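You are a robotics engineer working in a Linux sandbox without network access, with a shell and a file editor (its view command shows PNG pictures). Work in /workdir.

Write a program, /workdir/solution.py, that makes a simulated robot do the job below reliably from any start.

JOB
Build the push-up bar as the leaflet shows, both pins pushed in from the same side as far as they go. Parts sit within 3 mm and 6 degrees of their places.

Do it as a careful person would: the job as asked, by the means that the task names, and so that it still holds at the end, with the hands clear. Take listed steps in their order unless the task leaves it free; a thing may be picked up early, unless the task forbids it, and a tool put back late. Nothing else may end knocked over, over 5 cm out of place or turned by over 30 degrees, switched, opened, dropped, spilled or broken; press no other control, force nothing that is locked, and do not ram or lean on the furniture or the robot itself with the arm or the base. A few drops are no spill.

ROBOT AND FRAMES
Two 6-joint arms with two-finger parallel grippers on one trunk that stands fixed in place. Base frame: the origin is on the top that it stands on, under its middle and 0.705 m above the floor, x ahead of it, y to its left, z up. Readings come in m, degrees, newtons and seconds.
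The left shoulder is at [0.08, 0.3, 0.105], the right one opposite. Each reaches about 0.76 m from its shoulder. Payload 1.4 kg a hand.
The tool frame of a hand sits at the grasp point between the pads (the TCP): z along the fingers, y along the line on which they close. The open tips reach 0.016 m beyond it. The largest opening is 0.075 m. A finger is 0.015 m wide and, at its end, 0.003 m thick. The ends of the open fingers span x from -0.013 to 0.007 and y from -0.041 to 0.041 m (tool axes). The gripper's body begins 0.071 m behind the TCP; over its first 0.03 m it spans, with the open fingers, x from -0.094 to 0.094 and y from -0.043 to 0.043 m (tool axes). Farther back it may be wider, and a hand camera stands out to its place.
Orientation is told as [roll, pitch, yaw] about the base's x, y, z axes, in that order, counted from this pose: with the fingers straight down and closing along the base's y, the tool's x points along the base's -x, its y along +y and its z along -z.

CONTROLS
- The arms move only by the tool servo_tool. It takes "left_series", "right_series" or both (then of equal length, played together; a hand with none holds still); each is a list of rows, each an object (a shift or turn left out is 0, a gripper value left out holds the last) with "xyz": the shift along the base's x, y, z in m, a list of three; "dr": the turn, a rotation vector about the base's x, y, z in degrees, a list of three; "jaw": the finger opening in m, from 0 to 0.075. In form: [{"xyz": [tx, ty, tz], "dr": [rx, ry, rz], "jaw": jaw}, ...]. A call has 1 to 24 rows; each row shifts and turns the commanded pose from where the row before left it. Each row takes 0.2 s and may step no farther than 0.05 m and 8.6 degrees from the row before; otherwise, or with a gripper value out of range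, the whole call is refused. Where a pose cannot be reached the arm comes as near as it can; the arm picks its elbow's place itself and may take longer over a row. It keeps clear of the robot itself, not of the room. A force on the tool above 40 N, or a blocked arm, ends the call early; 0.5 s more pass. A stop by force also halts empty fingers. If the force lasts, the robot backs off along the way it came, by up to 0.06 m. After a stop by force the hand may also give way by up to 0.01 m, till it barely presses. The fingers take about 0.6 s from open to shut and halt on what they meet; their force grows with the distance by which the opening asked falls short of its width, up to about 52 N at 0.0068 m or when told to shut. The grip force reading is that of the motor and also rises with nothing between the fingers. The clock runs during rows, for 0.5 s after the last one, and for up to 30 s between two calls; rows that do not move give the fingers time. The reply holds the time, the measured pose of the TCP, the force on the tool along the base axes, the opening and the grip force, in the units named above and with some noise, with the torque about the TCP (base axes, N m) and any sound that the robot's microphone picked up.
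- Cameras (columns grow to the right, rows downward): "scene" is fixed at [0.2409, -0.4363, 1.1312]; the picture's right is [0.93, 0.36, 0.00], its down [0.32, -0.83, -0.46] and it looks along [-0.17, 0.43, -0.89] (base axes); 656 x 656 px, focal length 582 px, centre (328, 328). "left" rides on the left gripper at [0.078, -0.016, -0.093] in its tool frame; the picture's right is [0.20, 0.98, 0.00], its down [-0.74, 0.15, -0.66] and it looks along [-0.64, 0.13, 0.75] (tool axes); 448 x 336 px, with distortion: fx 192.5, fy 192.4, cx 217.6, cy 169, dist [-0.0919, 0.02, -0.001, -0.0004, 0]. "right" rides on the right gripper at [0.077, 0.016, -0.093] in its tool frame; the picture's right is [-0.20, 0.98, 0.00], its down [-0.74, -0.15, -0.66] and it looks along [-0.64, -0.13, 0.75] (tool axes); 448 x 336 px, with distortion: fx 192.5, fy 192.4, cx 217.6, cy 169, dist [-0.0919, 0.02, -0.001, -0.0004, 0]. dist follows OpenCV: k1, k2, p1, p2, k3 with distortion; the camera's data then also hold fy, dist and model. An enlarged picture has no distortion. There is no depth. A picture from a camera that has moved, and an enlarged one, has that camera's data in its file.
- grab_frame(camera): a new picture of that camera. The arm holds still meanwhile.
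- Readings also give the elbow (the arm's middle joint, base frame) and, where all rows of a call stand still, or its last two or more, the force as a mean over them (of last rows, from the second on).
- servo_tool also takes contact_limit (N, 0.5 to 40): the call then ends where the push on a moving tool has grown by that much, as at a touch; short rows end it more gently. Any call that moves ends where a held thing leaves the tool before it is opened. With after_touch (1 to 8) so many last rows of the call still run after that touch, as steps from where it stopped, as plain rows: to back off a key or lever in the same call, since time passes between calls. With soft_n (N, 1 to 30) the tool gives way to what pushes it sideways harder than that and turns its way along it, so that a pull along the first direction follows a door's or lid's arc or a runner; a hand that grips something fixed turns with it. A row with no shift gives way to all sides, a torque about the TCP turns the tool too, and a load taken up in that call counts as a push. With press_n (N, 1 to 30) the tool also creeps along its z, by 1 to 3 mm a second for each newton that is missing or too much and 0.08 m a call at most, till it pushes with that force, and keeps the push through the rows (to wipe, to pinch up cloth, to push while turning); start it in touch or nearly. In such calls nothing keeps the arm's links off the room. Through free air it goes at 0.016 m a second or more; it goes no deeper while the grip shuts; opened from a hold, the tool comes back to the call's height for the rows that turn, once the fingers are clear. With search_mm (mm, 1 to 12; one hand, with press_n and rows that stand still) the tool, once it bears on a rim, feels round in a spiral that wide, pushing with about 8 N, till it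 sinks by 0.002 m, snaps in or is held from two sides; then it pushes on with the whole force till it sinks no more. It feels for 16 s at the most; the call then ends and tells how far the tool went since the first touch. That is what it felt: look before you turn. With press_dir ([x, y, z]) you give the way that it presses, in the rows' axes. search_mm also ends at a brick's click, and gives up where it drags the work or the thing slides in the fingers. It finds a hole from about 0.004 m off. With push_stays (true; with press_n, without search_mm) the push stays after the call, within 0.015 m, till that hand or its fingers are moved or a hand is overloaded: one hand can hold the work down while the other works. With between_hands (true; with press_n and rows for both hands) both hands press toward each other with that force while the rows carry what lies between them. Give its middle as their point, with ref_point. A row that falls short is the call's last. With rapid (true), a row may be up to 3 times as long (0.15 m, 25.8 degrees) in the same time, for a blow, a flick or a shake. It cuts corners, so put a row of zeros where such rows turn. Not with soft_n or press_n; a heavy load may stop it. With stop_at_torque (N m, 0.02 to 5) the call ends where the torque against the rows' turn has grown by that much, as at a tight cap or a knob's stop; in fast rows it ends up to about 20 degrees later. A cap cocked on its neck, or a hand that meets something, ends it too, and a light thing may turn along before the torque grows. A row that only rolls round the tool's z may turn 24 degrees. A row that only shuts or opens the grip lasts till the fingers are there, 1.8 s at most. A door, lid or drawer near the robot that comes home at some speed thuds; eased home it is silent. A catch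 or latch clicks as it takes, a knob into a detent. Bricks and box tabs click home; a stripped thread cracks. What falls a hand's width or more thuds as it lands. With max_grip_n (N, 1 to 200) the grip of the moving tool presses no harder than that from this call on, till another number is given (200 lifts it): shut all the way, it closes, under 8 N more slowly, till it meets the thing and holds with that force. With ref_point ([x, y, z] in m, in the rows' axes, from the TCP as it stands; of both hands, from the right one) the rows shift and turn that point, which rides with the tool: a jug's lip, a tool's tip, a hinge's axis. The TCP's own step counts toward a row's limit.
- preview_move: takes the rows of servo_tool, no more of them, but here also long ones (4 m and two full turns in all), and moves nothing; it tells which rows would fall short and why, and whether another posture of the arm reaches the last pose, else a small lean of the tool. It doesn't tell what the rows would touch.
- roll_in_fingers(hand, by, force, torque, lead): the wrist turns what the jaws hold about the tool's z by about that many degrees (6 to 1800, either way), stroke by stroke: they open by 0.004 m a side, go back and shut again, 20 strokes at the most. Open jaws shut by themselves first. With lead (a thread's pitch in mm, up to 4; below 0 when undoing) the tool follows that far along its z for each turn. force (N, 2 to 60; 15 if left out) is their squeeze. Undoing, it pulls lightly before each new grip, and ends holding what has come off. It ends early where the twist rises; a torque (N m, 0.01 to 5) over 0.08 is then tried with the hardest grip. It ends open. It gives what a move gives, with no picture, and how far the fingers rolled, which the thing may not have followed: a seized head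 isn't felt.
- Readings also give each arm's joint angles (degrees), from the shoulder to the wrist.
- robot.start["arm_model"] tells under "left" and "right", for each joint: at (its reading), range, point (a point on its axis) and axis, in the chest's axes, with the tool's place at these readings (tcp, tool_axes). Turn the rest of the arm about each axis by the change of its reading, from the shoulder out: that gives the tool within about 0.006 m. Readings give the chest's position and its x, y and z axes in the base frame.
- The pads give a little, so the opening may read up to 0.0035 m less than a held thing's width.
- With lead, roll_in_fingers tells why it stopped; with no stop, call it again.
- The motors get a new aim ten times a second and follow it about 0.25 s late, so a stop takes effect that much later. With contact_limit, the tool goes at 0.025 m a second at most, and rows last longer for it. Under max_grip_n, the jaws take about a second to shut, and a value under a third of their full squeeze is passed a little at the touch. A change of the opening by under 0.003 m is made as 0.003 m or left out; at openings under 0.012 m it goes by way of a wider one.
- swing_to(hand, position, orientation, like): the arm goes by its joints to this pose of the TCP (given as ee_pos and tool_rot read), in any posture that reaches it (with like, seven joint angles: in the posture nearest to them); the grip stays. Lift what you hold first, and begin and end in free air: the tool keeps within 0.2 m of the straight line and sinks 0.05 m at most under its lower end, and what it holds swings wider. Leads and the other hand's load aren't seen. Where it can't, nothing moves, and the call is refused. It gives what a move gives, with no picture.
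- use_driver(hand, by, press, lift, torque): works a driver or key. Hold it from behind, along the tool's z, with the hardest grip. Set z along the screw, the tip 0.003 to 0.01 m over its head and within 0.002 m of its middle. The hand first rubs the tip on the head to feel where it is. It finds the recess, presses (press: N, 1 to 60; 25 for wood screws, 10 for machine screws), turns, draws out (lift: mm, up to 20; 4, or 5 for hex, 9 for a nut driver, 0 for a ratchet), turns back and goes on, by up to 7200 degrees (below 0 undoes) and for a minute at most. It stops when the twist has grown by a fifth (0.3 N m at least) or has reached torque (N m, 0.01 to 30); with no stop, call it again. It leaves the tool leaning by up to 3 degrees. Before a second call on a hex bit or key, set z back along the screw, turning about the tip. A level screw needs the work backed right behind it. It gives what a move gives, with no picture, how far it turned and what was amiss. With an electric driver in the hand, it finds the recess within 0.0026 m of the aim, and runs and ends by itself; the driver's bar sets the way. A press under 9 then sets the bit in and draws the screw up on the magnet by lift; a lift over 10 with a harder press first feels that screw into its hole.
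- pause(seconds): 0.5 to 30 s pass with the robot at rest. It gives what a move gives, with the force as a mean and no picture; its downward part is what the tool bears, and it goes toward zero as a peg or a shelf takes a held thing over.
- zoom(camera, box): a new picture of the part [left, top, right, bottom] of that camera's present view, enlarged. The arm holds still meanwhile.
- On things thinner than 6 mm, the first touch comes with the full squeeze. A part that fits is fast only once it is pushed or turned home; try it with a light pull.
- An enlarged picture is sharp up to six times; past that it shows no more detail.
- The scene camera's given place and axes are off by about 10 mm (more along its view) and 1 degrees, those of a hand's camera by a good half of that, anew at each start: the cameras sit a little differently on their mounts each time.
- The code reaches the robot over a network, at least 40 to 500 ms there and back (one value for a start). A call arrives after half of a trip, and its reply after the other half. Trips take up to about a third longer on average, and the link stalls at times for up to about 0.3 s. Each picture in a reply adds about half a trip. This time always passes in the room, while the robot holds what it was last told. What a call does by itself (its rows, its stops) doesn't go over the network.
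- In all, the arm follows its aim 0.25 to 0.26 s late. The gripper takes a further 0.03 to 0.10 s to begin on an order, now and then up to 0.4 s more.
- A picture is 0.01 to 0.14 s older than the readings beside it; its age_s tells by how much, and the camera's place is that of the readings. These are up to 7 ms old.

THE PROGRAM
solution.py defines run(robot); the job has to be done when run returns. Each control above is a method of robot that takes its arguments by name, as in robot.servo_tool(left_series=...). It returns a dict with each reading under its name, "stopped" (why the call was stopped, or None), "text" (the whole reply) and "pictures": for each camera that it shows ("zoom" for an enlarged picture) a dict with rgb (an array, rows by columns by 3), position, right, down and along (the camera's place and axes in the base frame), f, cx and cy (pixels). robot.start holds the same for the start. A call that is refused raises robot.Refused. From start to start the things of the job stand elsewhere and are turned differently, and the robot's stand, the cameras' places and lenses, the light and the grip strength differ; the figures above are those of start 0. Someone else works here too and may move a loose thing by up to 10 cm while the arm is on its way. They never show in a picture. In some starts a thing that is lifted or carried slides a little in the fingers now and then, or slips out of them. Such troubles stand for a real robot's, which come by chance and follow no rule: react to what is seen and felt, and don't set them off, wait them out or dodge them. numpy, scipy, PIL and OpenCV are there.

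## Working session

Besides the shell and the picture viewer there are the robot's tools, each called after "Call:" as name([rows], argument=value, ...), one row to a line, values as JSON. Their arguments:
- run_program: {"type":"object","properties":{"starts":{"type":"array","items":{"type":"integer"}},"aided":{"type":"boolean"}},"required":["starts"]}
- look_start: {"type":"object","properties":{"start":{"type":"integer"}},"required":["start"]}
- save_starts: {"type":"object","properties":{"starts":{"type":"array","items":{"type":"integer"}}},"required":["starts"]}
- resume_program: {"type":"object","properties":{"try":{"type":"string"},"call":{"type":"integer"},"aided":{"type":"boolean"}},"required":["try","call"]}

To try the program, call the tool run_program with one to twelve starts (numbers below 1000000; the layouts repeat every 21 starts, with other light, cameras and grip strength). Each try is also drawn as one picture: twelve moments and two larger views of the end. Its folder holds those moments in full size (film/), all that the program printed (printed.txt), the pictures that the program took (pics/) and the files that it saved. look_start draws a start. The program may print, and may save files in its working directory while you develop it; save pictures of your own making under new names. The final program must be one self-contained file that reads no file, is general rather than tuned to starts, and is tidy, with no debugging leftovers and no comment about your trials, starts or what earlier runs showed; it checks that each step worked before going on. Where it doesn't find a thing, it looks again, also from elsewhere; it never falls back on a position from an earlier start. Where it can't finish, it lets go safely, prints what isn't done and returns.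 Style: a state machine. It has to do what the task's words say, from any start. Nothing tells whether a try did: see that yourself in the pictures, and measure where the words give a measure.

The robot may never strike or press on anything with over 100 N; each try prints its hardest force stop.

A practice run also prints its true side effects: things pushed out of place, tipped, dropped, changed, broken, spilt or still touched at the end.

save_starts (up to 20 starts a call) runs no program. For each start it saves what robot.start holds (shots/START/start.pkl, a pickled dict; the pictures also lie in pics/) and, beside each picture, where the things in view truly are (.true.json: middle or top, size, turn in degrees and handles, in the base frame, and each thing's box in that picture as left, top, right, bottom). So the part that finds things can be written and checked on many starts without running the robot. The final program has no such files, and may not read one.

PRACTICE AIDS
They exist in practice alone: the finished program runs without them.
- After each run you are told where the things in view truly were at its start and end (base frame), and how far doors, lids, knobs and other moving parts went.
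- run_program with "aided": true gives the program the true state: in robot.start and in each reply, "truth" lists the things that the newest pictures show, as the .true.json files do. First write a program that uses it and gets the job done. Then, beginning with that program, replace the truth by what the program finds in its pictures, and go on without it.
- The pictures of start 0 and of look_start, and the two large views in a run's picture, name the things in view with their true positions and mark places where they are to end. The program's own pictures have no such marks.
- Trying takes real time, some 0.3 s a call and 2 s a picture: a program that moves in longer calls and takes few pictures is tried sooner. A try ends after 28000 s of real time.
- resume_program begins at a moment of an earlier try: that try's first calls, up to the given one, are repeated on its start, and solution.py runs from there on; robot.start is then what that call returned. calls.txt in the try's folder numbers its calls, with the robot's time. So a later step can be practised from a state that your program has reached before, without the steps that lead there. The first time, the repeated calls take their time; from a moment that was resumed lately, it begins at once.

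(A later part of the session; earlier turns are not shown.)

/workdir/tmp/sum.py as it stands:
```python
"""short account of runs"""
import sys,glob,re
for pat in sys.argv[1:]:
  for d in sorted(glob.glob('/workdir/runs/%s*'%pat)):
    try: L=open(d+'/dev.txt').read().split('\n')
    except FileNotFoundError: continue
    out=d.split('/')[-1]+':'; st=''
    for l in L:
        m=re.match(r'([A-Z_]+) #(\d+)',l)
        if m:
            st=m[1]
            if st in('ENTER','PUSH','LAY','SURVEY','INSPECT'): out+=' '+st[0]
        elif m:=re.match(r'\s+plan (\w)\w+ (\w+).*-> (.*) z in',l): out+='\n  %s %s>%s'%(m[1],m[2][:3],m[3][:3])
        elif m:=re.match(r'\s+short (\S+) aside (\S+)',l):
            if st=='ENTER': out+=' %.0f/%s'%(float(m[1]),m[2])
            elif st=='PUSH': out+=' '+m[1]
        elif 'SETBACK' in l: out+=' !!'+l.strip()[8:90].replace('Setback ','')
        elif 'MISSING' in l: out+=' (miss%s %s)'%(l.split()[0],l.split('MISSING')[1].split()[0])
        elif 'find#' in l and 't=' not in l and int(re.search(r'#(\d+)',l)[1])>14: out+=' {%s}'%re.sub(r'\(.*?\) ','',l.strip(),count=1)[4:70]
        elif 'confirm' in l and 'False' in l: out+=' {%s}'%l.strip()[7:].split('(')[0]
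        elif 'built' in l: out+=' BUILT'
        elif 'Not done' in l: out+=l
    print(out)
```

```bash
cd /workdir && python tmp/sum.py 018 2>&1 | tail -80; cat tmp/p5.out | tail -30; wc -l src/*.py
```

```text
018_start11: S
  l upr>fir E 21/0.3 8/0.3 P 0.8
  l upr>sec E 21/0.5 17/2.1 19/2.2 22/2.0 21/0.3 7/0.5 P 0.9
  l gri>gri E 42/3.2 44/1.0 31/0.8 P 15.9 0.5
  l pin>spo L
  l pin>fir E 62/3.9 62/2.2 61/0.4 50/0.8 P 35.0 21.8 8.6 0.2
  l pin>spo L
  l pin>sec E 61/0.8 47/0.5 P 33.3 21.0 6.3 0.1 I BUILT
018_start17: S
  l upr>fir E 17/3.9 19/1.2 6/0.4 P 1.2
  l upr>sec E 22/1.3 21/1.1 7/0.2 P 0.1
  l gri>gri E 43/2.6 42/0.7 32/1.2 P 19.8 4.8 1.3
  l pin>spo L
  l pin>fir E 61/9.0 60/2.5 62/2.1 61/1.0 50/2.0 P 37.2 23.3 8.8 -0.2
  l pin>spo L
  r pin>sec E 62/5.1 60/3.7 60/2.8 61/1.2 54/1.2 56/6.1 62/2.5 60/1.7 48/1.4 P 33.8 18.9 3.4 3.0 3.1 3.1 3.8 (miss#276 pin) !!#276 not seen as expected: pin S I BUILT
018_start18: S
  l upr>fir E 21/2.2 17/2.2 17/0.5 6/0.4 P 0.9
  l upr>sec E 22/0.9 8/0.4 P 0.8
  l gri>gri E 44/0.9 32/0.1 P 26.4 13.6 0.3
  l pin>spo !!#115 the left arm was stopped: stopped in row 6 (left hand): the held thin S {#130 pin scene -> None 5s} {#134 pin scene -> None 5s} {#137 pin scene -> None 3s} {#140 pin scene -> (430.1 297.3 0.6)(0.8 0.6 0.1) 0.66 3s} !!#140 no way to bring the pin to its place S !!#148 no way to bring the pin to its place S !!#156 no way to bring the pin to its place S !!#164 no way to bring the pin to its place S !!#172 no way to bring the pin to its place
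018_start4: S
  l upr>fir E 17/2.6 21/1.4 23/2.9 17/1.9 18/2.9 21/1.3 10/0.4 P 1.0
  l upr>sec E 20/1.8 19/2.5 20/1.6 20/2.1 20/1.5 7/0.4 P 0.9
  l gri>gri E 45/1.5 46/1.6 45/1.1 32/1.0 P 18.2 4.0 1.9
  l pin>spo L
  l pin>fir E 62/7.3 61/3.9 61/2.0 61/1.9 62/0.2 49/0.5 P 34.3 19.8 5.6 -0.0
  l pin>spo L
  l pin>sec E 61/1.8 62/0.8 48/0.7 P 33.3 19.9 6.5 -0.3 I BUILT
018_start7: S
  l upr>fir E 20/5.2 19/1.7 17/1.4 18/0.9 15/0.4 22/0.8 8/0.4 P 0.7
  l upr>sec E 22/0.5 8/0.5 P 0.9
  l gri>gri E 42/4.2 44/1.4 45/0.9 33/0.5 P 18.3 4.1 -0.2
  l pin>spo L
  l pin>fir E 63/6.5 62/1.8 61/0.5 56/3.3 58/1.0 50/0.5 P 36.7 23.7 9.4 -0.1
  l pin>spo L
  l pin>sec E 61/2.6 62/2.4 62/0.9 49/0.2 P 35.0 22.8 21.8 6.7 0.5 I BUILT
018_start8: S
  l upr>fir (miss#27 upright) !!#27 not seen as expected: upright !!#28 the left arm was stopped: stopped in row 6 (left hand): the held thing S {#34 upright False } {#40 upright scene -> (307.3 318.5 18.5)(0.3 -0.9 0.3) 0.57 17s}
  l upr>fir (miss#46 upright) !!#46 not seen as expected: upright S {#53 upright False } {#59 upright scene -> (333.5 234.5 37.9)(-0.6 0.8 -0.2) 0.87 17s}
  l upr>fir E 20/6.8 22/1.0 16/3.4 21/0.7 9/0.3 P 0.9
  l upr>sec E 20/0.6 7/0.7 P 1.1
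  l gri>gri E 46/1.3 45/2.5 46/1.3 33/1.7 P 20.1 4.7 0.0
  l pin>spo L
  l pin>fir E 62/1.8 60/1.4 61/0.3 50/2.8 P 37.9 23.4 11.5 1.0
  l pin>spo L
  l pin>sec E 61/3.2 61/0.9 48/0.7 P 33.3 18.5 4.3 -0.5 I BUILT
10 [0.062, 0.009] 13.9 [262.  35.]  |upr 27 1.0 1.0 |upr 27 1.0 1.0 |gri 0 0.9 0.9 |pin* 60 1.0 1.0 |pin 90 1.0 0.8 W(d0.28 ax0.5 el17) |pin* -52 1.0 0.7 |pin 97 0.9 0.5 W(d0.35 ax0.5 el19) 7s
11 [-0.06, -0.078] -4.5 [133. -86.]  |upr 36 1.0 1.0 |upr 27 1.0 1.0 |gri -12 0.9 0.9 |pin* 60 1.0 0.3 |pin 104 0.6 0.3 B |pin* 60 1.0 1.0 |pin 104 0.8 0.6 W(d0.27 ax0.6 el21) 47s
12 [0.002, -0.063] -10.0 [ 169. -127.]  |upr 36 1.0 1.0 |upr 27 1.0 1.0 |gri 24 1.0 1.0 |pin* -52 1.0 0.7 |pin 97 0.8 0.0 B |pin* 60 1.0 1.0 |pin 97 1.0 0.8 W(d0.24 ax0.6 el17) 49s
13 [-0.014, 0.081] 1.7 [152.  -2.]  |upr 27 1.0 1.0 |upr 27 1.0 1.0 |gri 12 1.0 1.0 |pin 60 1.0 0.6 W(d0.25 ax0.4 el27) |pin* 60 1.0 1.0 |pin 90 1.0 0.9 W(d0.33 ax0.5 el21) 6s
14 [-0.041, 0.047] 4.2 [206.  85.]  |upr 27 1.0 1.0 |upr 27 1.0 1.0 |gri 0 0.9 0.9 |pin* 60 1.0 1.0 |pin 97 0.7 0.9 W(d0.33 ax0.6 el25) |pin* 60 1.0 1.0 |pin 90 1.0 0.9 W(d0.37 ax0.4 el15) 8s
15 [-0.002, -0.065] 9.2 [173. -96.]  |upr 27 1.0 1.0 |upr 27 1.0 1.0 |gri 24 1.0 1.0 |pin* 60 1.0 1.0 |pin 97 1.0 0.5 B |pin* 60 1.0 1.0 |pin 97 1.0 0.9 W(d0.28 ax0.5 el19) 11s
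16 [0.033, -0.059] 3.8 [268. -59.]  |upr 27 1.0 1.0 |upr 27 1.0 1.0 |gri 0 0.9 0.9 |pin* -45 1.0 0.6 |R:pin 75 1.0 0.9 W(d0.23 ax0.4 el7) |pin* -45 1.0 0.6 |R:pin 75 1.0 0.9 W(d0.21 ax0.0 el14) 21s
17 [-0.078, -0.011] 1.2 [ 74. -83.]  |upr* -45 1.0 1.0 |upr 63 1.0 0.3 |upr 27 1.0 1.0 |gri -12 1.0 1.0 |pin* -60 0.4 0.6 FAIL no clear way for the left arm 26s
18 [0.069, -0.042] -5.9 [220. -96.]  |upr 27 0.7 0.7 |upr 27 1.0 1.0 |gri -12 0.9 0.9 |pin -52 1.0 0.9 NOSHOW +side |pin -45 1.0 1.0 W(d0.32 ax0.2 el22) +side 13s
19 [0.031, -0.054] 9.8 [249. -19.]  |upr 27 1.0 1.0 |upr 27 1.0 1.0 |gri 0 0.9 0.9 |pin* -52 1.0 0.4 |pin 104 1.0 0.7 W(d0.24 ax0.4 el28) |pin* -60 0.7 0.9 |pin 104 1.0 0.7 W(d0.34 ax0.2 el17) 10s
 0 [0.037, -0.09] 4.9 [ 215. -148.]  |upr 45 1.0 1.0 |upr 27 1.0 1.0 |gri 36 1.0 1.0 |pin* -52 1.0 0.7 |R:pin 104 0.9 0.1 W(d0.32 ax0.5 el21) |pin* -60 0.7 0.5 |pin 97 1.0 0.5 W(d0.24 ax0.5 el16) 26s
 1 [-0.051, -0.056] 5.3 [171.  -2.]  |upr 27 1.0 1.0 |upr 27 1.0 1.0 |gri 24 1.0 1.0 |pin* 60 1.0 1.0 |pin 90 1.0 0.9 W(d0.28 ax0.3 el29) |pin* 60 1.0 1.0 |pin 90 1.0 0.9 W(d0.26 ax0.5 el14) 6s
 2 [-0.058, 0.029] 14.0 [182.  95.]  |upr 27 1.0 1.0 |upr 18 1.0 1.0 |gri 24 1.0 1.0 |pin 60 1.0 0.8 W(d0.20 ax0.4 el19) |pin* -52 1.0 0.7 |pin 97 0.8 0.9 W(d0.30 ax0.5 el18) 5s
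 3 [-0.034, -0.087] -4.3 [ 177. -128.]  |upr 36 1.0 1.0 |upr 27 1.0 1.0 |gri -12 0.9 0.9 FAIL no way to bring the pin to its place 3s
 4 [0.087, -0.031] 14.4 [300. -27.]  |upr 27 1.0 1.0 |upr 27 1.0 1.0 |gri 24 1.0 1.0 |pin* -45 1.0 0.7 |R:pin 75 1.0 0.9 W(d0.30 ax0.4 el17) |pin* -60 0.7 0.3 |R:pin* -60 0.9 0.9 |pin* 75 0.8 0.5 |pin 104 1.0 0.7 W(d0.25 ax0.4 el17) 39s
 5 [-0.053, -0.046] -12.0 [107. -90.]  |upr -36 0.9 1.0 FAIL no clear way for the left arm 0s
 6 [0.031, -0.072] -6.8 [214. -72.]  |upr 27 0.9 1.0 |upr 27 1.0 1.0 |gri 0 0.9 0.9 |pin* 60 1.0 1.0 |R:pin 83 0.8 0.5 W(d0.21 ax0.2 el22) |pin* 60 1.0 0.7 |R:pin -52 0.3 0.4 W(d0.22 ax0.4 el32) 32s
 7 [-0.022, 0.095] 13.9 [187.  80.]  |upr 27 1.0 1.0 |upr 27 1.0 1.0 |gri 12 1.0 1.0 |pin* 60 1.0 1.0 |pin 83 1.0 0.9 W(d0.22 ax0.4 el14) |pin* 60 1.0 1.0 |pin 97 1.0 0.9 W(d0.29 ax0.5 el17) 6s
 8 [-0.043, -0.057] 6.3 [210.  -6.]  |upr 27 1.0 1.0 |upr 27 1.0 1.0 |gri 0 0.9 0.9 |pin* -52 1.0 0.7 |R:pin 75 1.0 0.6 W(d0.30 ax0.3 el18) |pin* -52 1.0 0.7 |pin 97 0.5 0.7 W(d0.38 ax0.3 el18) 8s
 9 [-0.014, -0.094] -13.5 [ 155. -140.]  |upr 36 1.0 1.0 FAIL the place for the upright is out of reach 0s
10 [-0.032, -0.071] -2.5 [168. -45.]  |upr 27 1.0 1.0 |upr 27 1.0 1.0 |gri 0 0.9 0.9 |pin* 60 1.0 1.0 |pin 90 1.0 0.8 NOSHOW |pin* -52 1.0 0.7 |pin 104 0.5 0.7 W(d0.30 ax0.5 el16) 9s
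11 [-0.019, -0.07] 0.4 [174. -78.]  |upr 27 1.0 1.0 |upr 27 1.0 1.0 |gri 0 0.9 0.9 |pin* 60 1.0 1.0 |pin 111 0.3 0.1 B |pin* 60 1.0 1.0 |pin 104 0.8 0.2 W(d0.22 ax0.5 el17) 88s
12 [-0.005, 0.075] 1.0 [162.  11.]  |upr 27 1.0 1.0 |upr 27 1.0 1.0 |gri 12 1.0 1.0 |pin* 60 1.0 1.0 |pin 90 1.0 0.9 W(d0.22 ax0.1 el32) |pin* 60 1.0 1.0 |pin 97 1.0 0.9 W(d0.25 ax0.5 el15) 8s
13 [-0.088, -0.036] -9.1 [  78. -119.]  |upr 54 1.0 1.0 |upr 27 1.0 1.0 |gri 24 1.0 1.0 |pin* -52 1.0 0.7 |pin 90 1.0 0.8 B |pin* 60 1.0 1.0 |pin 90 1.0 0.9 W(d0.28 ax0.4 el22) 8s
14 [-0.017, -0.08] -2.3 [230. -42.]  |upr 27 1.0 0.6 |upr 27 1.0 1.0 |gri 0 0.9 0.9 |pin* 60 1.0 1.0 |R:pin -60 0.9 0.8 NOSHOW |pin* 60 1.0 1.0 |R:pin 60 1.0 1.0 W(d0.28 ax0.2 el31) 58s
15 [0.082, -0.047] -8.4 [257. -78.]  |upr 36 1.0 0.9 |upr 27 1.0 1.0 |gri -12 0.9 0.9 |R:pin 60 1.0 0.4 W(d0.24 ax0.4 el18) |pin* 60 1.0 1.0 |R:pin 83 1.0 1.0 W(d0.23 ax0.0 el9) 11s
16 [0.003, -0.072] -4.2 [238. -72.]  |upr 36 1.0 0.9 |upr 27 1.0 1.0 |gri 0 0.9 0.9 |pin* -45 1.0 0.3 |R:pin 75 1.0 0.7 W(d0.23 ax0.3 el7) |pin* -45 1.0 0.3 |R:pin 75 1.0 1.0 W(d0.20 ax-0.1 el14) 28s
17 [-0.092, -0.032] -14.9 [  60. -104.]  FAIL no way to bring the upright to its place 0s
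18 [-0.022, -0.096] 7.9 [ 129. -150.]  |upr 36 1.0 1.0 FAIL the place for the upright is out of reach 0s
19 [-0.022, -0.086] 9.2 [196. -51.]  |upr 27 1.0 1.0 |upr 27 1.0 1.0 |gri 0 0.9 0.9 |pin* 60 1.0 1.0 |pin 97 0.6 0.5 NOSHOW |pin* -60 0.7 0.9 |pin 104 0.7 0.7 W(d0.26 ax0.5 el22) 11s
   187 src/arm.py
    38 src/dev.py
    95 src/devrun.py
    34 src/e4.py
    29 src/e5.py
    65 src/find.py
    23 src/head.py
   495 src/job.py
   133 src/kin.py
    84 src/kinds.py
   218 src/plan.py
   292 src/shapes.py
   309 src/vis.py
   184 src/world.py
     8 src/x1.py
    12 src/x2.py
  2206 total
```

```bash
cd /workdir && cat src/head.py src/kin.py src/kinds.py src/arm.py
```

```text
"""Builds the push-up bar: two uprights into the sole, the grip bar into their forks,
then both locking pins from one side.

Every thing has a model whose edges are fitted to the pictures of the scene camera and the
hand cameras. A planner picks grasps that the arm can reach both where a part lies and where
it belongs. The state machine at the end of the file works through the leaflet's steps.
"""
import contextlib
import enum
import itertools
import math
from dataclasses import dataclass, field, replace

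import cv2
import numpy as np
from scipy.linalg import block_diag
from scipy.spatial import ConvexHull
from scipy.spatial.transform import Rotation


class Setback(Exception):
    """A step has not gone as planned."""


# ---------------------------------------------------------------- geometry

EX, EY, EZ = np.eye(3)


def unit(v):
    v = np.asarray(v, float)
    return v / np.linalg.norm(v)


def rot(vector):
    """Rotation matrix of a rotation vector in radians."""
    return cv2.Rodrigues(np.array(vector, float).reshape(3, 1))[0]


def turn(axis, degrees):
    return rot(axis * math.radians(degrees))


def rotvec(matrix):
    return Rotation.from_matrix(matrix).as_rotvec()


def pose(position=(0, 0, 0), rotation=None):
    out = np.eye(4)
    out[:3, 3] = position
    if rotation is not None:
        out[:3, :3] = rotation
    return out


def inv(t):
    return pose(-t[:3, :3].T @ t[:3, 3], t[:3, :3].T)


def apply(t, points):
    return np.asarray(points, float) @ t[:3, :3].T + t[:3, 3]


def shifted(t, shift):
    return pose(t[:3, 3] + shift, t[:3, :3])


def nudged(t, twist):
    """A pose moved by a shift and a turn in its own axes."""
    return t @ pose(twist[:3], rot(twist[3:]))


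def twist_to(a, b):
    step = inv(a) @ b
    return np.r_[step[:3, 3], rotvec(step[:3, :3])]


def gap(a, b):
    """Distance in m and angle in degrees between two poses."""
    twist = twist_to(a, b)
    return np.linalg.norm(twist[:3]), math.degrees(np.linalg.norm(twist[3:]))


def between(a, b, share):
    return nudged(a, share * twist_to(a, b))


def spread(mm, degrees):
    """Covariance of a pose from its standard deviations, one or three of each kind."""
    return np.diag(np.r_[np.ones(3) * mm / 1000, np.ones(3) * np.radians(degrees)] ** 2 + 1e-12)


# -------------------------------------------------------------- kinematics

TOOL_DOWN = np.diag([-1.0, 1.0, -1.0])
JOINT_LOW = np.array([-148.0, -88, 2, -88, 2, -118])
JOINT_HIGH = np.array([173.0, 118, 175, 88, 178, 118])
UPPER_ARM, FOREARM, FOREARM_RISE, WRIST_LINK = 0.264, 0.245, 0.06, 0.074
SHOULDER_OUT, SHOULDER_UP = 0.02, 0.105
WRIST_TO_TCP = np.array([0.044, 0.0, 0.1662])
SIDE = {"left": 1.0, "right": -1.0}


def arm_foot(hand):
    return np.array([0.06, 0.3 * SIDE[hand], 0.0])


def links(hand, q):
    """Poses of the foot, the upper arm, the forearm, the wrist link and the tool."""
    s = SIDE[hand]
    foot = pose(arm_foot(hand), turn(EZ, -s * q[0]))
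    upper = foot @ pose([SHOULDER_OUT, 0, SHOULDER_UP], turn(EY, q[1]))
    fore = upper @ pose([0, 0, UPPER_ARM], turn(EY, q[2] - 90))
    wrist = fore @ pose([FOREARM, 0, FOREARM_RISE], turn(EY, q[3] - 90))
    roll = turn(EX, s * (q[4] - 90)) @ turn(EZ, s * q[5]) @ TOOL_DOWN
    return foot, upper, fore, wrist, wrist @ pose(roll @ WRIST_TO_TCP - WRIST_LINK * EZ, roll)


def forward(hand, q):
    return links(hand, q)[-1]


def inverse(hand, tool):
    """Joint angles for a tool pose (elbow up), or None beyond the arm's length."""
    s = SIDE[hand]
    wrist = tool[:3, 3] - tool[:3, :3] @ WRIST_TO_TCP - arm_foot(hand)
    bearing = math.degrees(math.atan2(wrist[1], wrist[0]))
    r = turn(EZ, -bearing) @ tool[:3, :3] @ TOOL_DOWN
    pitch = math.atan2(r[0, 2], r[2, 2])
    roll = -math.asin(max(-1.0, min(1.0, r[1, 2])))
    spin = math.atan2(r[1, 0], r[1, 1])
    out = math.hypot(wrist[0], wrist[1]) + WRIST_LINK * math.sin(pitch) - SHOULDER_OUT
    up = wrist[2] + WRIST_LINK * math.cos(pitch) - SHOULDER_UP
    lower = math.hypot(FOREARM, FOREARM_RISE)
    cosine = (out * out + up * up - UPPER_ARM ** 2 - lower ** 2) / (2 * UPPER_ARM * lower)
    if abs(cosine) >= 1:
        return None
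    bend = math.acos(cosine)
    q2 = math.atan2(out, up) - math.atan2(lower * math.sin(bend), UPPER_ARM + lower * cosine)
    q3 = bend + math.atan2(FOREARM_RISE, FOREARM)
    q4 = pitch - q2 - q3 + math.pi
    return np.array([-s * bearing, *np.degrees([q2, q3, q4]),
                     90 + s * math.degrees(roll), s * math.degrees(spin)])


def joint_margin(q):
    """Degrees left to the nearest joint stop, or to a stretched elbow."""
    if q is None:
        return -90.0
    return float(min((q - JOINT_LOW).min(), (JOINT_HIGH - q).min(), (q[2] - 20) / 2))


def read_tool(reply, hand):
    rotation = Rotation.from_euler("xyz", reply[hand + "_tool_rot"], degrees=True).as_matrix()
    return pose(reply[hand + "_ee_pos"], rotation @ TOOL_DOWN)


# ------------------------------------------------------------------- kinds

@dataclass
class Grasp:
    pose: np.ndarray        # of the tool, in the part's frame
    width: float
    cost: float


@dataclass
class Kind:
    """What is known about a sort of thing before it is seen."""
    name: str
    shape: Shape
    tint: tuple             # log red/green, log blue/green and log brightness, then their tolerances
    restings: list          # poses in which it can lie on a top, but for a turn about z
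    twins: list = field(default_factory=lambda: [np.eye(4)])    # poses in which it looks the same
    grasps: list = field(default_factory=list)


def spin(axis, degrees):
    return pose(rotation=turn(axis, degrees))


def nearest_twin(kind, where, like):
    """Of the poses that look the same as where, the one turned least from like."""
    return max((where @ twin for twin in kind.twins), key=lambda t: (t[:3, :3] * like[:3, :3]).sum())


def leaning_grasp(point, degrees, reach=0.0, frame=np.eye(4)):
    """A tool that closes along the frame's y on a point which lies reach beyond its TCP,
    with the frame's -z that many degrees from the fingers toward the camera."""
    return frame @ pose(point, turn(EY, -degrees) @ TOOL_DOWN) @ pose([0, 0, -reach])


def upright_kind():
    grasps = []
    for lean in range(-135, 136, 9):
        cost = min(0.5, abs(lean - 27) / 90)
        height = 0.07 if abs(lean) < 90 else 0.03
        grasps.append(Grasp(leaning_grasp((0, 0, height), lean), 0.05, cost))
        grasps.append(Grasp(leaning_grasp((0, 0, 0.05), lean, 0.006), 0.05, cost + 0.1))
        if lean % 2 and abs(lean) > 25:
            grasps.append(Grasp(leaning_grasp((0, 0, 0.05), lean, 0, spin(EZ, 90)), 0.03, cost + 0.2))
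    restings = [pose([0, 0, 0.015], turn(EY, 90)), pose([0, 0, UPRIGHT_HALF], turn(EX, 90)),
                pose([0, 0, TENON]), pose([0, 0, UPRIGHT_TOP], turn(EX, 180))]
    return Kind("upright", upright_shape(), (0.19, -0.38, 0.35, 0.1, 0.15, 0.4), restings,
                [spin(EZ, 0), spin(EZ, 180)], grasps)


def bar_kind():
    grasps = [Grasp(leaning_grasp((x, 0, 0), lean, 0.007, spin(EX, roll)), 2 * BAR_RADIUS,
                    abs(lean) / 120 + abs(roll) / 400 + abs(x + 0.01) * 5)
              for x in (-0.02, 0.02) for roll in range(-90, 90, 6) for lean in range(-36, 37, 12)]
    restings = [pose([0, 0, BAR_RADIUS], turn(EX, roll)) for roll in (0, 45, 90, 135)]
    return Kind("grip bar", bar_shape(), (0.33, -0.26, -0.25, 0.1, 0.1, 0.35), restings,
                [spin(EZ, a) @ spin(EX, b) for a in (0, 180) for b in (0, 180)], grasps)


def pin_kind():
    leans = [-110, -100, -90, -75, -60, -52, -45, 0, 45, 52, 60, 75, 83, 90, 97, 104, 111, 118]
    grasps = [Grasp(leaning_grasp((0, 0, 0.012), lean, 0.009), 2 * PIN_RADIUS, abs(lean) / 300)
              for lean in leans]
    restings = [pose([0, 0, PIN_RADIUS], turn(EY, 85)), pose([0, 0, PIN_HEAD], turn(EY, 180))]
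    return Kind("pin", pin_shape(), (0.95, -0.1, -0.5, 0.3, 0.25, 0.6), restings,
                [spin(EZ, a) for a in range(0, 360, 10)], grasps)


def sole_kind():
    return Kind("sole", sole_shape(), (0.0, 0.02, -0.5, 0.14, 0.14, 0.45), [pose([0, 0, SOLE_HEIGHT])],
                [spin(EZ, 0), spin(EZ, 180)])


def tray_kind():
    return Kind("tray", tray_shape(), (-0.3, 0.25, -0.2, 0.2, 0.17, 0.5), [np.eye(4)])


class Thing(Body):
    def __init__(self, kind, local=None, parent=None):
        super().__init__(kind.name, kind.shape, local, parent)
        self.kind = kind
        self.lies = False       # whether it lies loose on a flat top


# -------------------------------------------------------------------- arms

class Drift:
    """Learns how the true tool pose departs from the read one. A Kalman filter holds offsets of
    the joints, of the foot and of the tool, and a rest that fades as the posture changes."""

    def __init__(self, hand):
        self.hand, self.q, self.mean = hand, None, np.zeros(24)
        self.rest = spread(2.0, 0.45)
        sizes = [np.radians([1.3, 1.6, 1.6, 2.6, 2.6, 2.6]) ** 2, np.diag(spread(4, 0.6)),
                 np.diag(spread(3.5, 0.6)), np.diag(self.rest)]
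        self.covariance = self.at_first = np.diag(np.concatenate(sizes))

    def basis(self, q):
        foot, upper, fore, wrist, tool = links(self.hand, q)
        pivot = apply(tool, -WRIST_TO_TCP)
        axes = [EZ, upper[:3, 1], fore[:3, 1], wrist[:3, 1], wrist[:3, 0], tool[:3, 2], EX, EY, EZ]
        points = [link[:3, 3] for link in (foot, upper, fore, wrist)] + [pivot] * 2 + [foot[:3, 3]] * 3
        back = tool[:3, :3].T
        turns = np.vstack([back @ np.cross(axes, tool[:3, 3] - points).T, back @ np.transpose(axes)])
        return np.hstack([turns, np.vstack([back, np.zeros((3, 3))]), np.eye(6), np.eye(6)]
                         )[:, [*range(6), 9, 10, 11, 6, 7, 8, *range(12, 24)]]

    def state_at(self, q):
        keep = np.ones(24)
        if self.q is not None:
            keep[18:] = math.exp(-np.sum((q - self.q) ** 2) / 45 ** 2)
        covariance = self.covariance * np.outer(keep, keep)
        covariance[18:, 18:] += (1 - keep[-1] ** 2) * self.rest + spread(0.6, 0.15)
        return self.mean * keep, covariance

    def error(self, q):
        return self.basis(q) @ self.state_at(q)[0]

    def doubt(self, q):
        basis = self.basis(q)
        return basis @ self.state_at(q)[1] @ basis.T

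    def unsettle(self):
        """Trusts what has been learnt less."""
        self.covariance = 0.8 * self.covariance + 0.2 * self.at_first

    def learn(self, q, error, doubt):
        """Takes in the error and its covariance as a fit has left them."""
        (mean, covariance), basis = self.state_at(q), self.basis(q)
        before = basis @ covariance @ basis.T
        gain = covariance @ basis.T @ np.linalg.inv(before)
        self.q, self.mean = q, mean + gain @ (error - basis @ mean)
        self.covariance = covariance - gain @ (before - doubt) @ gain.T


class Arm:
    """One arm with its hand and camera. Its joints stick until the command leads them by a
    friction band, so every move adds that lead, joint by joint, in the direction of travel."""

    def __init__(self, robot, hand):
        self.robot, self.hand, self.drift = robot, hand, Drift(hand)
        self.lens = robot.start["pictures"][hand]
        self.command = read_tool(robot.start, hand)
        self.mount = inv(self.command) @ camera_pose(self.lens)
        self.tool = Body("tool", palm_shape())
        box = Shape(margin=0.005).solid(corners((-0.014, 0.014), (-0.014, 0.014), (-0.028, 0)))
        self.camera = Body(hand, box, self.mount, self.tool)
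        self.hold = Body("hold", parent=self.tool)
        self.fingers = [Body("finger", finger_shape(side), parent=self.tool) for side in (-1, 1)]
        self.links = [Body("link", shape) for shape in link_shapes()]
        self.bodies = [self.tool, self.camera, *self.fingers, *self.links]
        self.lead = np.array([[-0.45, -1.6, -1.2, -1.0, -0.95, -0.8], [0.45, 1.3, 0.6, 1.0, 0.95, 0.8]])
        self.shut = self.jolted = False
        self.note(robot.start)

    def note(self, reply):
        self.reply, self.width = reply, reply[self.hand + "_grip_width"]
        for side, finger in zip((-1, 1), self.fingers):
            finger.local = pose([0, side * self.width / 2, 0])
        self.stands_at(read_tool(reply, self.hand))

    def stands_at(self, read):
        self.read, self.q = read, inverse(self.hand, read)
        self.tool.local = nudged(read, self.drift.error(self.q))
        for body, where in zip(self.links, links(self.hand, self.q)):
            body.local = where

    def fingertips(self):
        return np.vstack([finger.cloud()[:24] for finger in self.fingers])

    def learn(self, doubt):
        """Keeps what a fit has found out about the tool's true pose."""
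        self.drift.learn(self.q, twist_to(self.read, self.tool.local), doubt)

    def joints_for(self, goal, rounds=3):
        """The joint readings at which the tool truly is at the goal, or None."""
        q = inverse(self.hand, goal)
        for _ in range(rounds):
            if q is not None:
                q = inverse(self.hand, goal @ inv(nudged(np.eye(4), self.drift.error(q))))
        return q

    def lag(self):
        commanded = inverse(self.hand, self.command)
        return np.zeros(6) if commanded is None else commanded - self.q

    def play(self, commands, jaw=None):
        """Sends commanded poses, one row each."""
        for first in range(0, len(commands), 24):
            poses = [self.command, *commands[first:first + 24]]
            rows = [{"xyz": (b[:3, 3] - a[:3, 3]).tolist(),
                     "dr": np.degrees(rotvec(b[:3, :3] @ a[:3, :3].T)).tolist()}
                    for a, b in zip(poses, poses[1:])]
            if jaw is not None:
                rows[0]["jaw"] = float(jaw)
            self.note(self.robot.servo_tool(**{self.hand + "_series": rows}))
            self.command = poses[-1]
            if self.reply["stopped"] or "out of reach" in self.reply["text"]:
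                self.command, self.jolted = self.read.copy(), True
                raise Setback("the %s arm was stopped: %s" % (self.hand, self.reply["stopped"]))

    def rebase(self):
        """After a stop the commanded pose is known only roughly; this sets it anew."""
        goal, reply = self.read, self.reply
        self.note(self.robot.swing_to(hand=self.hand, position=list(reply[self.hand + "_ee_pos"]),
                                      orientation=list(reply[self.hand + "_tool_rot"])))
        self.command, self.jolted = goal, False

    def send(self, joints):
        """Commands the given joint angles one after the other, then lets the arm come to rest."""
        commands, last = [], self.command
        for q in joints:
            goal = forward(self.hand, np.clip(q, JOINT_LOW + 0.3, JOINT_HIGH - 0.3))
            distance, angle = gap(last, goal)
            count = max(1, math.ceil(max(distance / 0.048, angle / 8.3)))
            commands += [between(last, goal, (k + 1) / count) for k in range(count)]
            last = goal
        self.play(commands + [last] * 2)

    def follow(self, path, free=True):
        """Takes the joints through the given angles. Free moves teach the friction bands."""
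        start, at, lag = self.q, self.q, self.lag()
        moving = np.abs(np.array(path) - start).max(0) > [0.08, 0.1, 0.1, 0.15, 0.15, 0.25]
        way, run, joints = np.zeros(6), np.zeros(6), []
        for q in path:
            new = np.where(moving & (np.abs(q - at) > 1e-3), np.sign(q - at), way)
            way, run = new, np.where(new == way, run, 0) + np.abs(q - at)
            held = np.clip(lag, *(self.lead.mean(0) + 0.6 * (self.lead - self.lead.mean(0))))
            wanted = np.where(way == 0, held, np.where(way > 0, self.lead[1], self.lead[0]))
            if not joints and np.abs(wanted - lag).max() > 0.6:
                joints.append(at + lag + 0.85 * (wanted - lag))
            lag, at = wanted, np.where(way != 0, q, at)
            joints.append(at + lag)
        self.send(joints)
        for i, lag in enumerate(self.lag()):
            if free and way[i]:
                side, gain = int(way[i] > 0), 0.7 if run[i] > 1.2 else 0.3
                surprise = gain * np.clip(lag - self.lead[side, i], -1, 1)
                self.lead[side, i] += surprise
                self.lead[1 - side, i] += 0.6 * surprise

    def swing(self, path):
        """Follows a path of joint angles at travelling speed, easing in and out."""
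        path = np.array([self.q, *path])
        steps = np.diff(path, axis=0)
        marks = np.r_[0, np.cumsum(np.abs(steps / [4.5, 4.5, 5, 7, 7, 12]).max(1) + 1e-6)]
        count = max(2, math.ceil(marks[-1]))
        shares = np.r_[0.3, np.arange(1, count), count - 0.45, count - 0.15, count] / count
        self.follow(np.array([np.interp(shares * marks[-1], marks, q) for q in path.T]).T)

    def line(self, goal, speed=0.06, free=True):
        """Straight move of the tool to a true pose."""
        start = self.tool.pose
        distance, angle = gap(start, goal)
        count = max(1, math.ceil(max(distance / (0.2 * speed), angle / (60 * speed))))
        shares = [(k + 1) / count for k in range(count)]
        if distance > 0.008:
            shares.insert(-1, 1 - 0.3 / count)
        path = [self.joints_for(between(start, goal, share)) for share in shares]
        if any(q is None for q in path) or joint_margin(path[-1]) < 0.5:
            raise Setback("the %s arm cannot reach there" % self.hand)
        self.follow(path, free)

    def relax(self):
        """Takes the strain off the joints, so that the hand stays put when it lets go."""
        self.send([self.q + self.lead.mean(0)])

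    def grip(self, opening):
        self.play([self.command], min(opening, 0.075))
        self.shut = opening == 0
```

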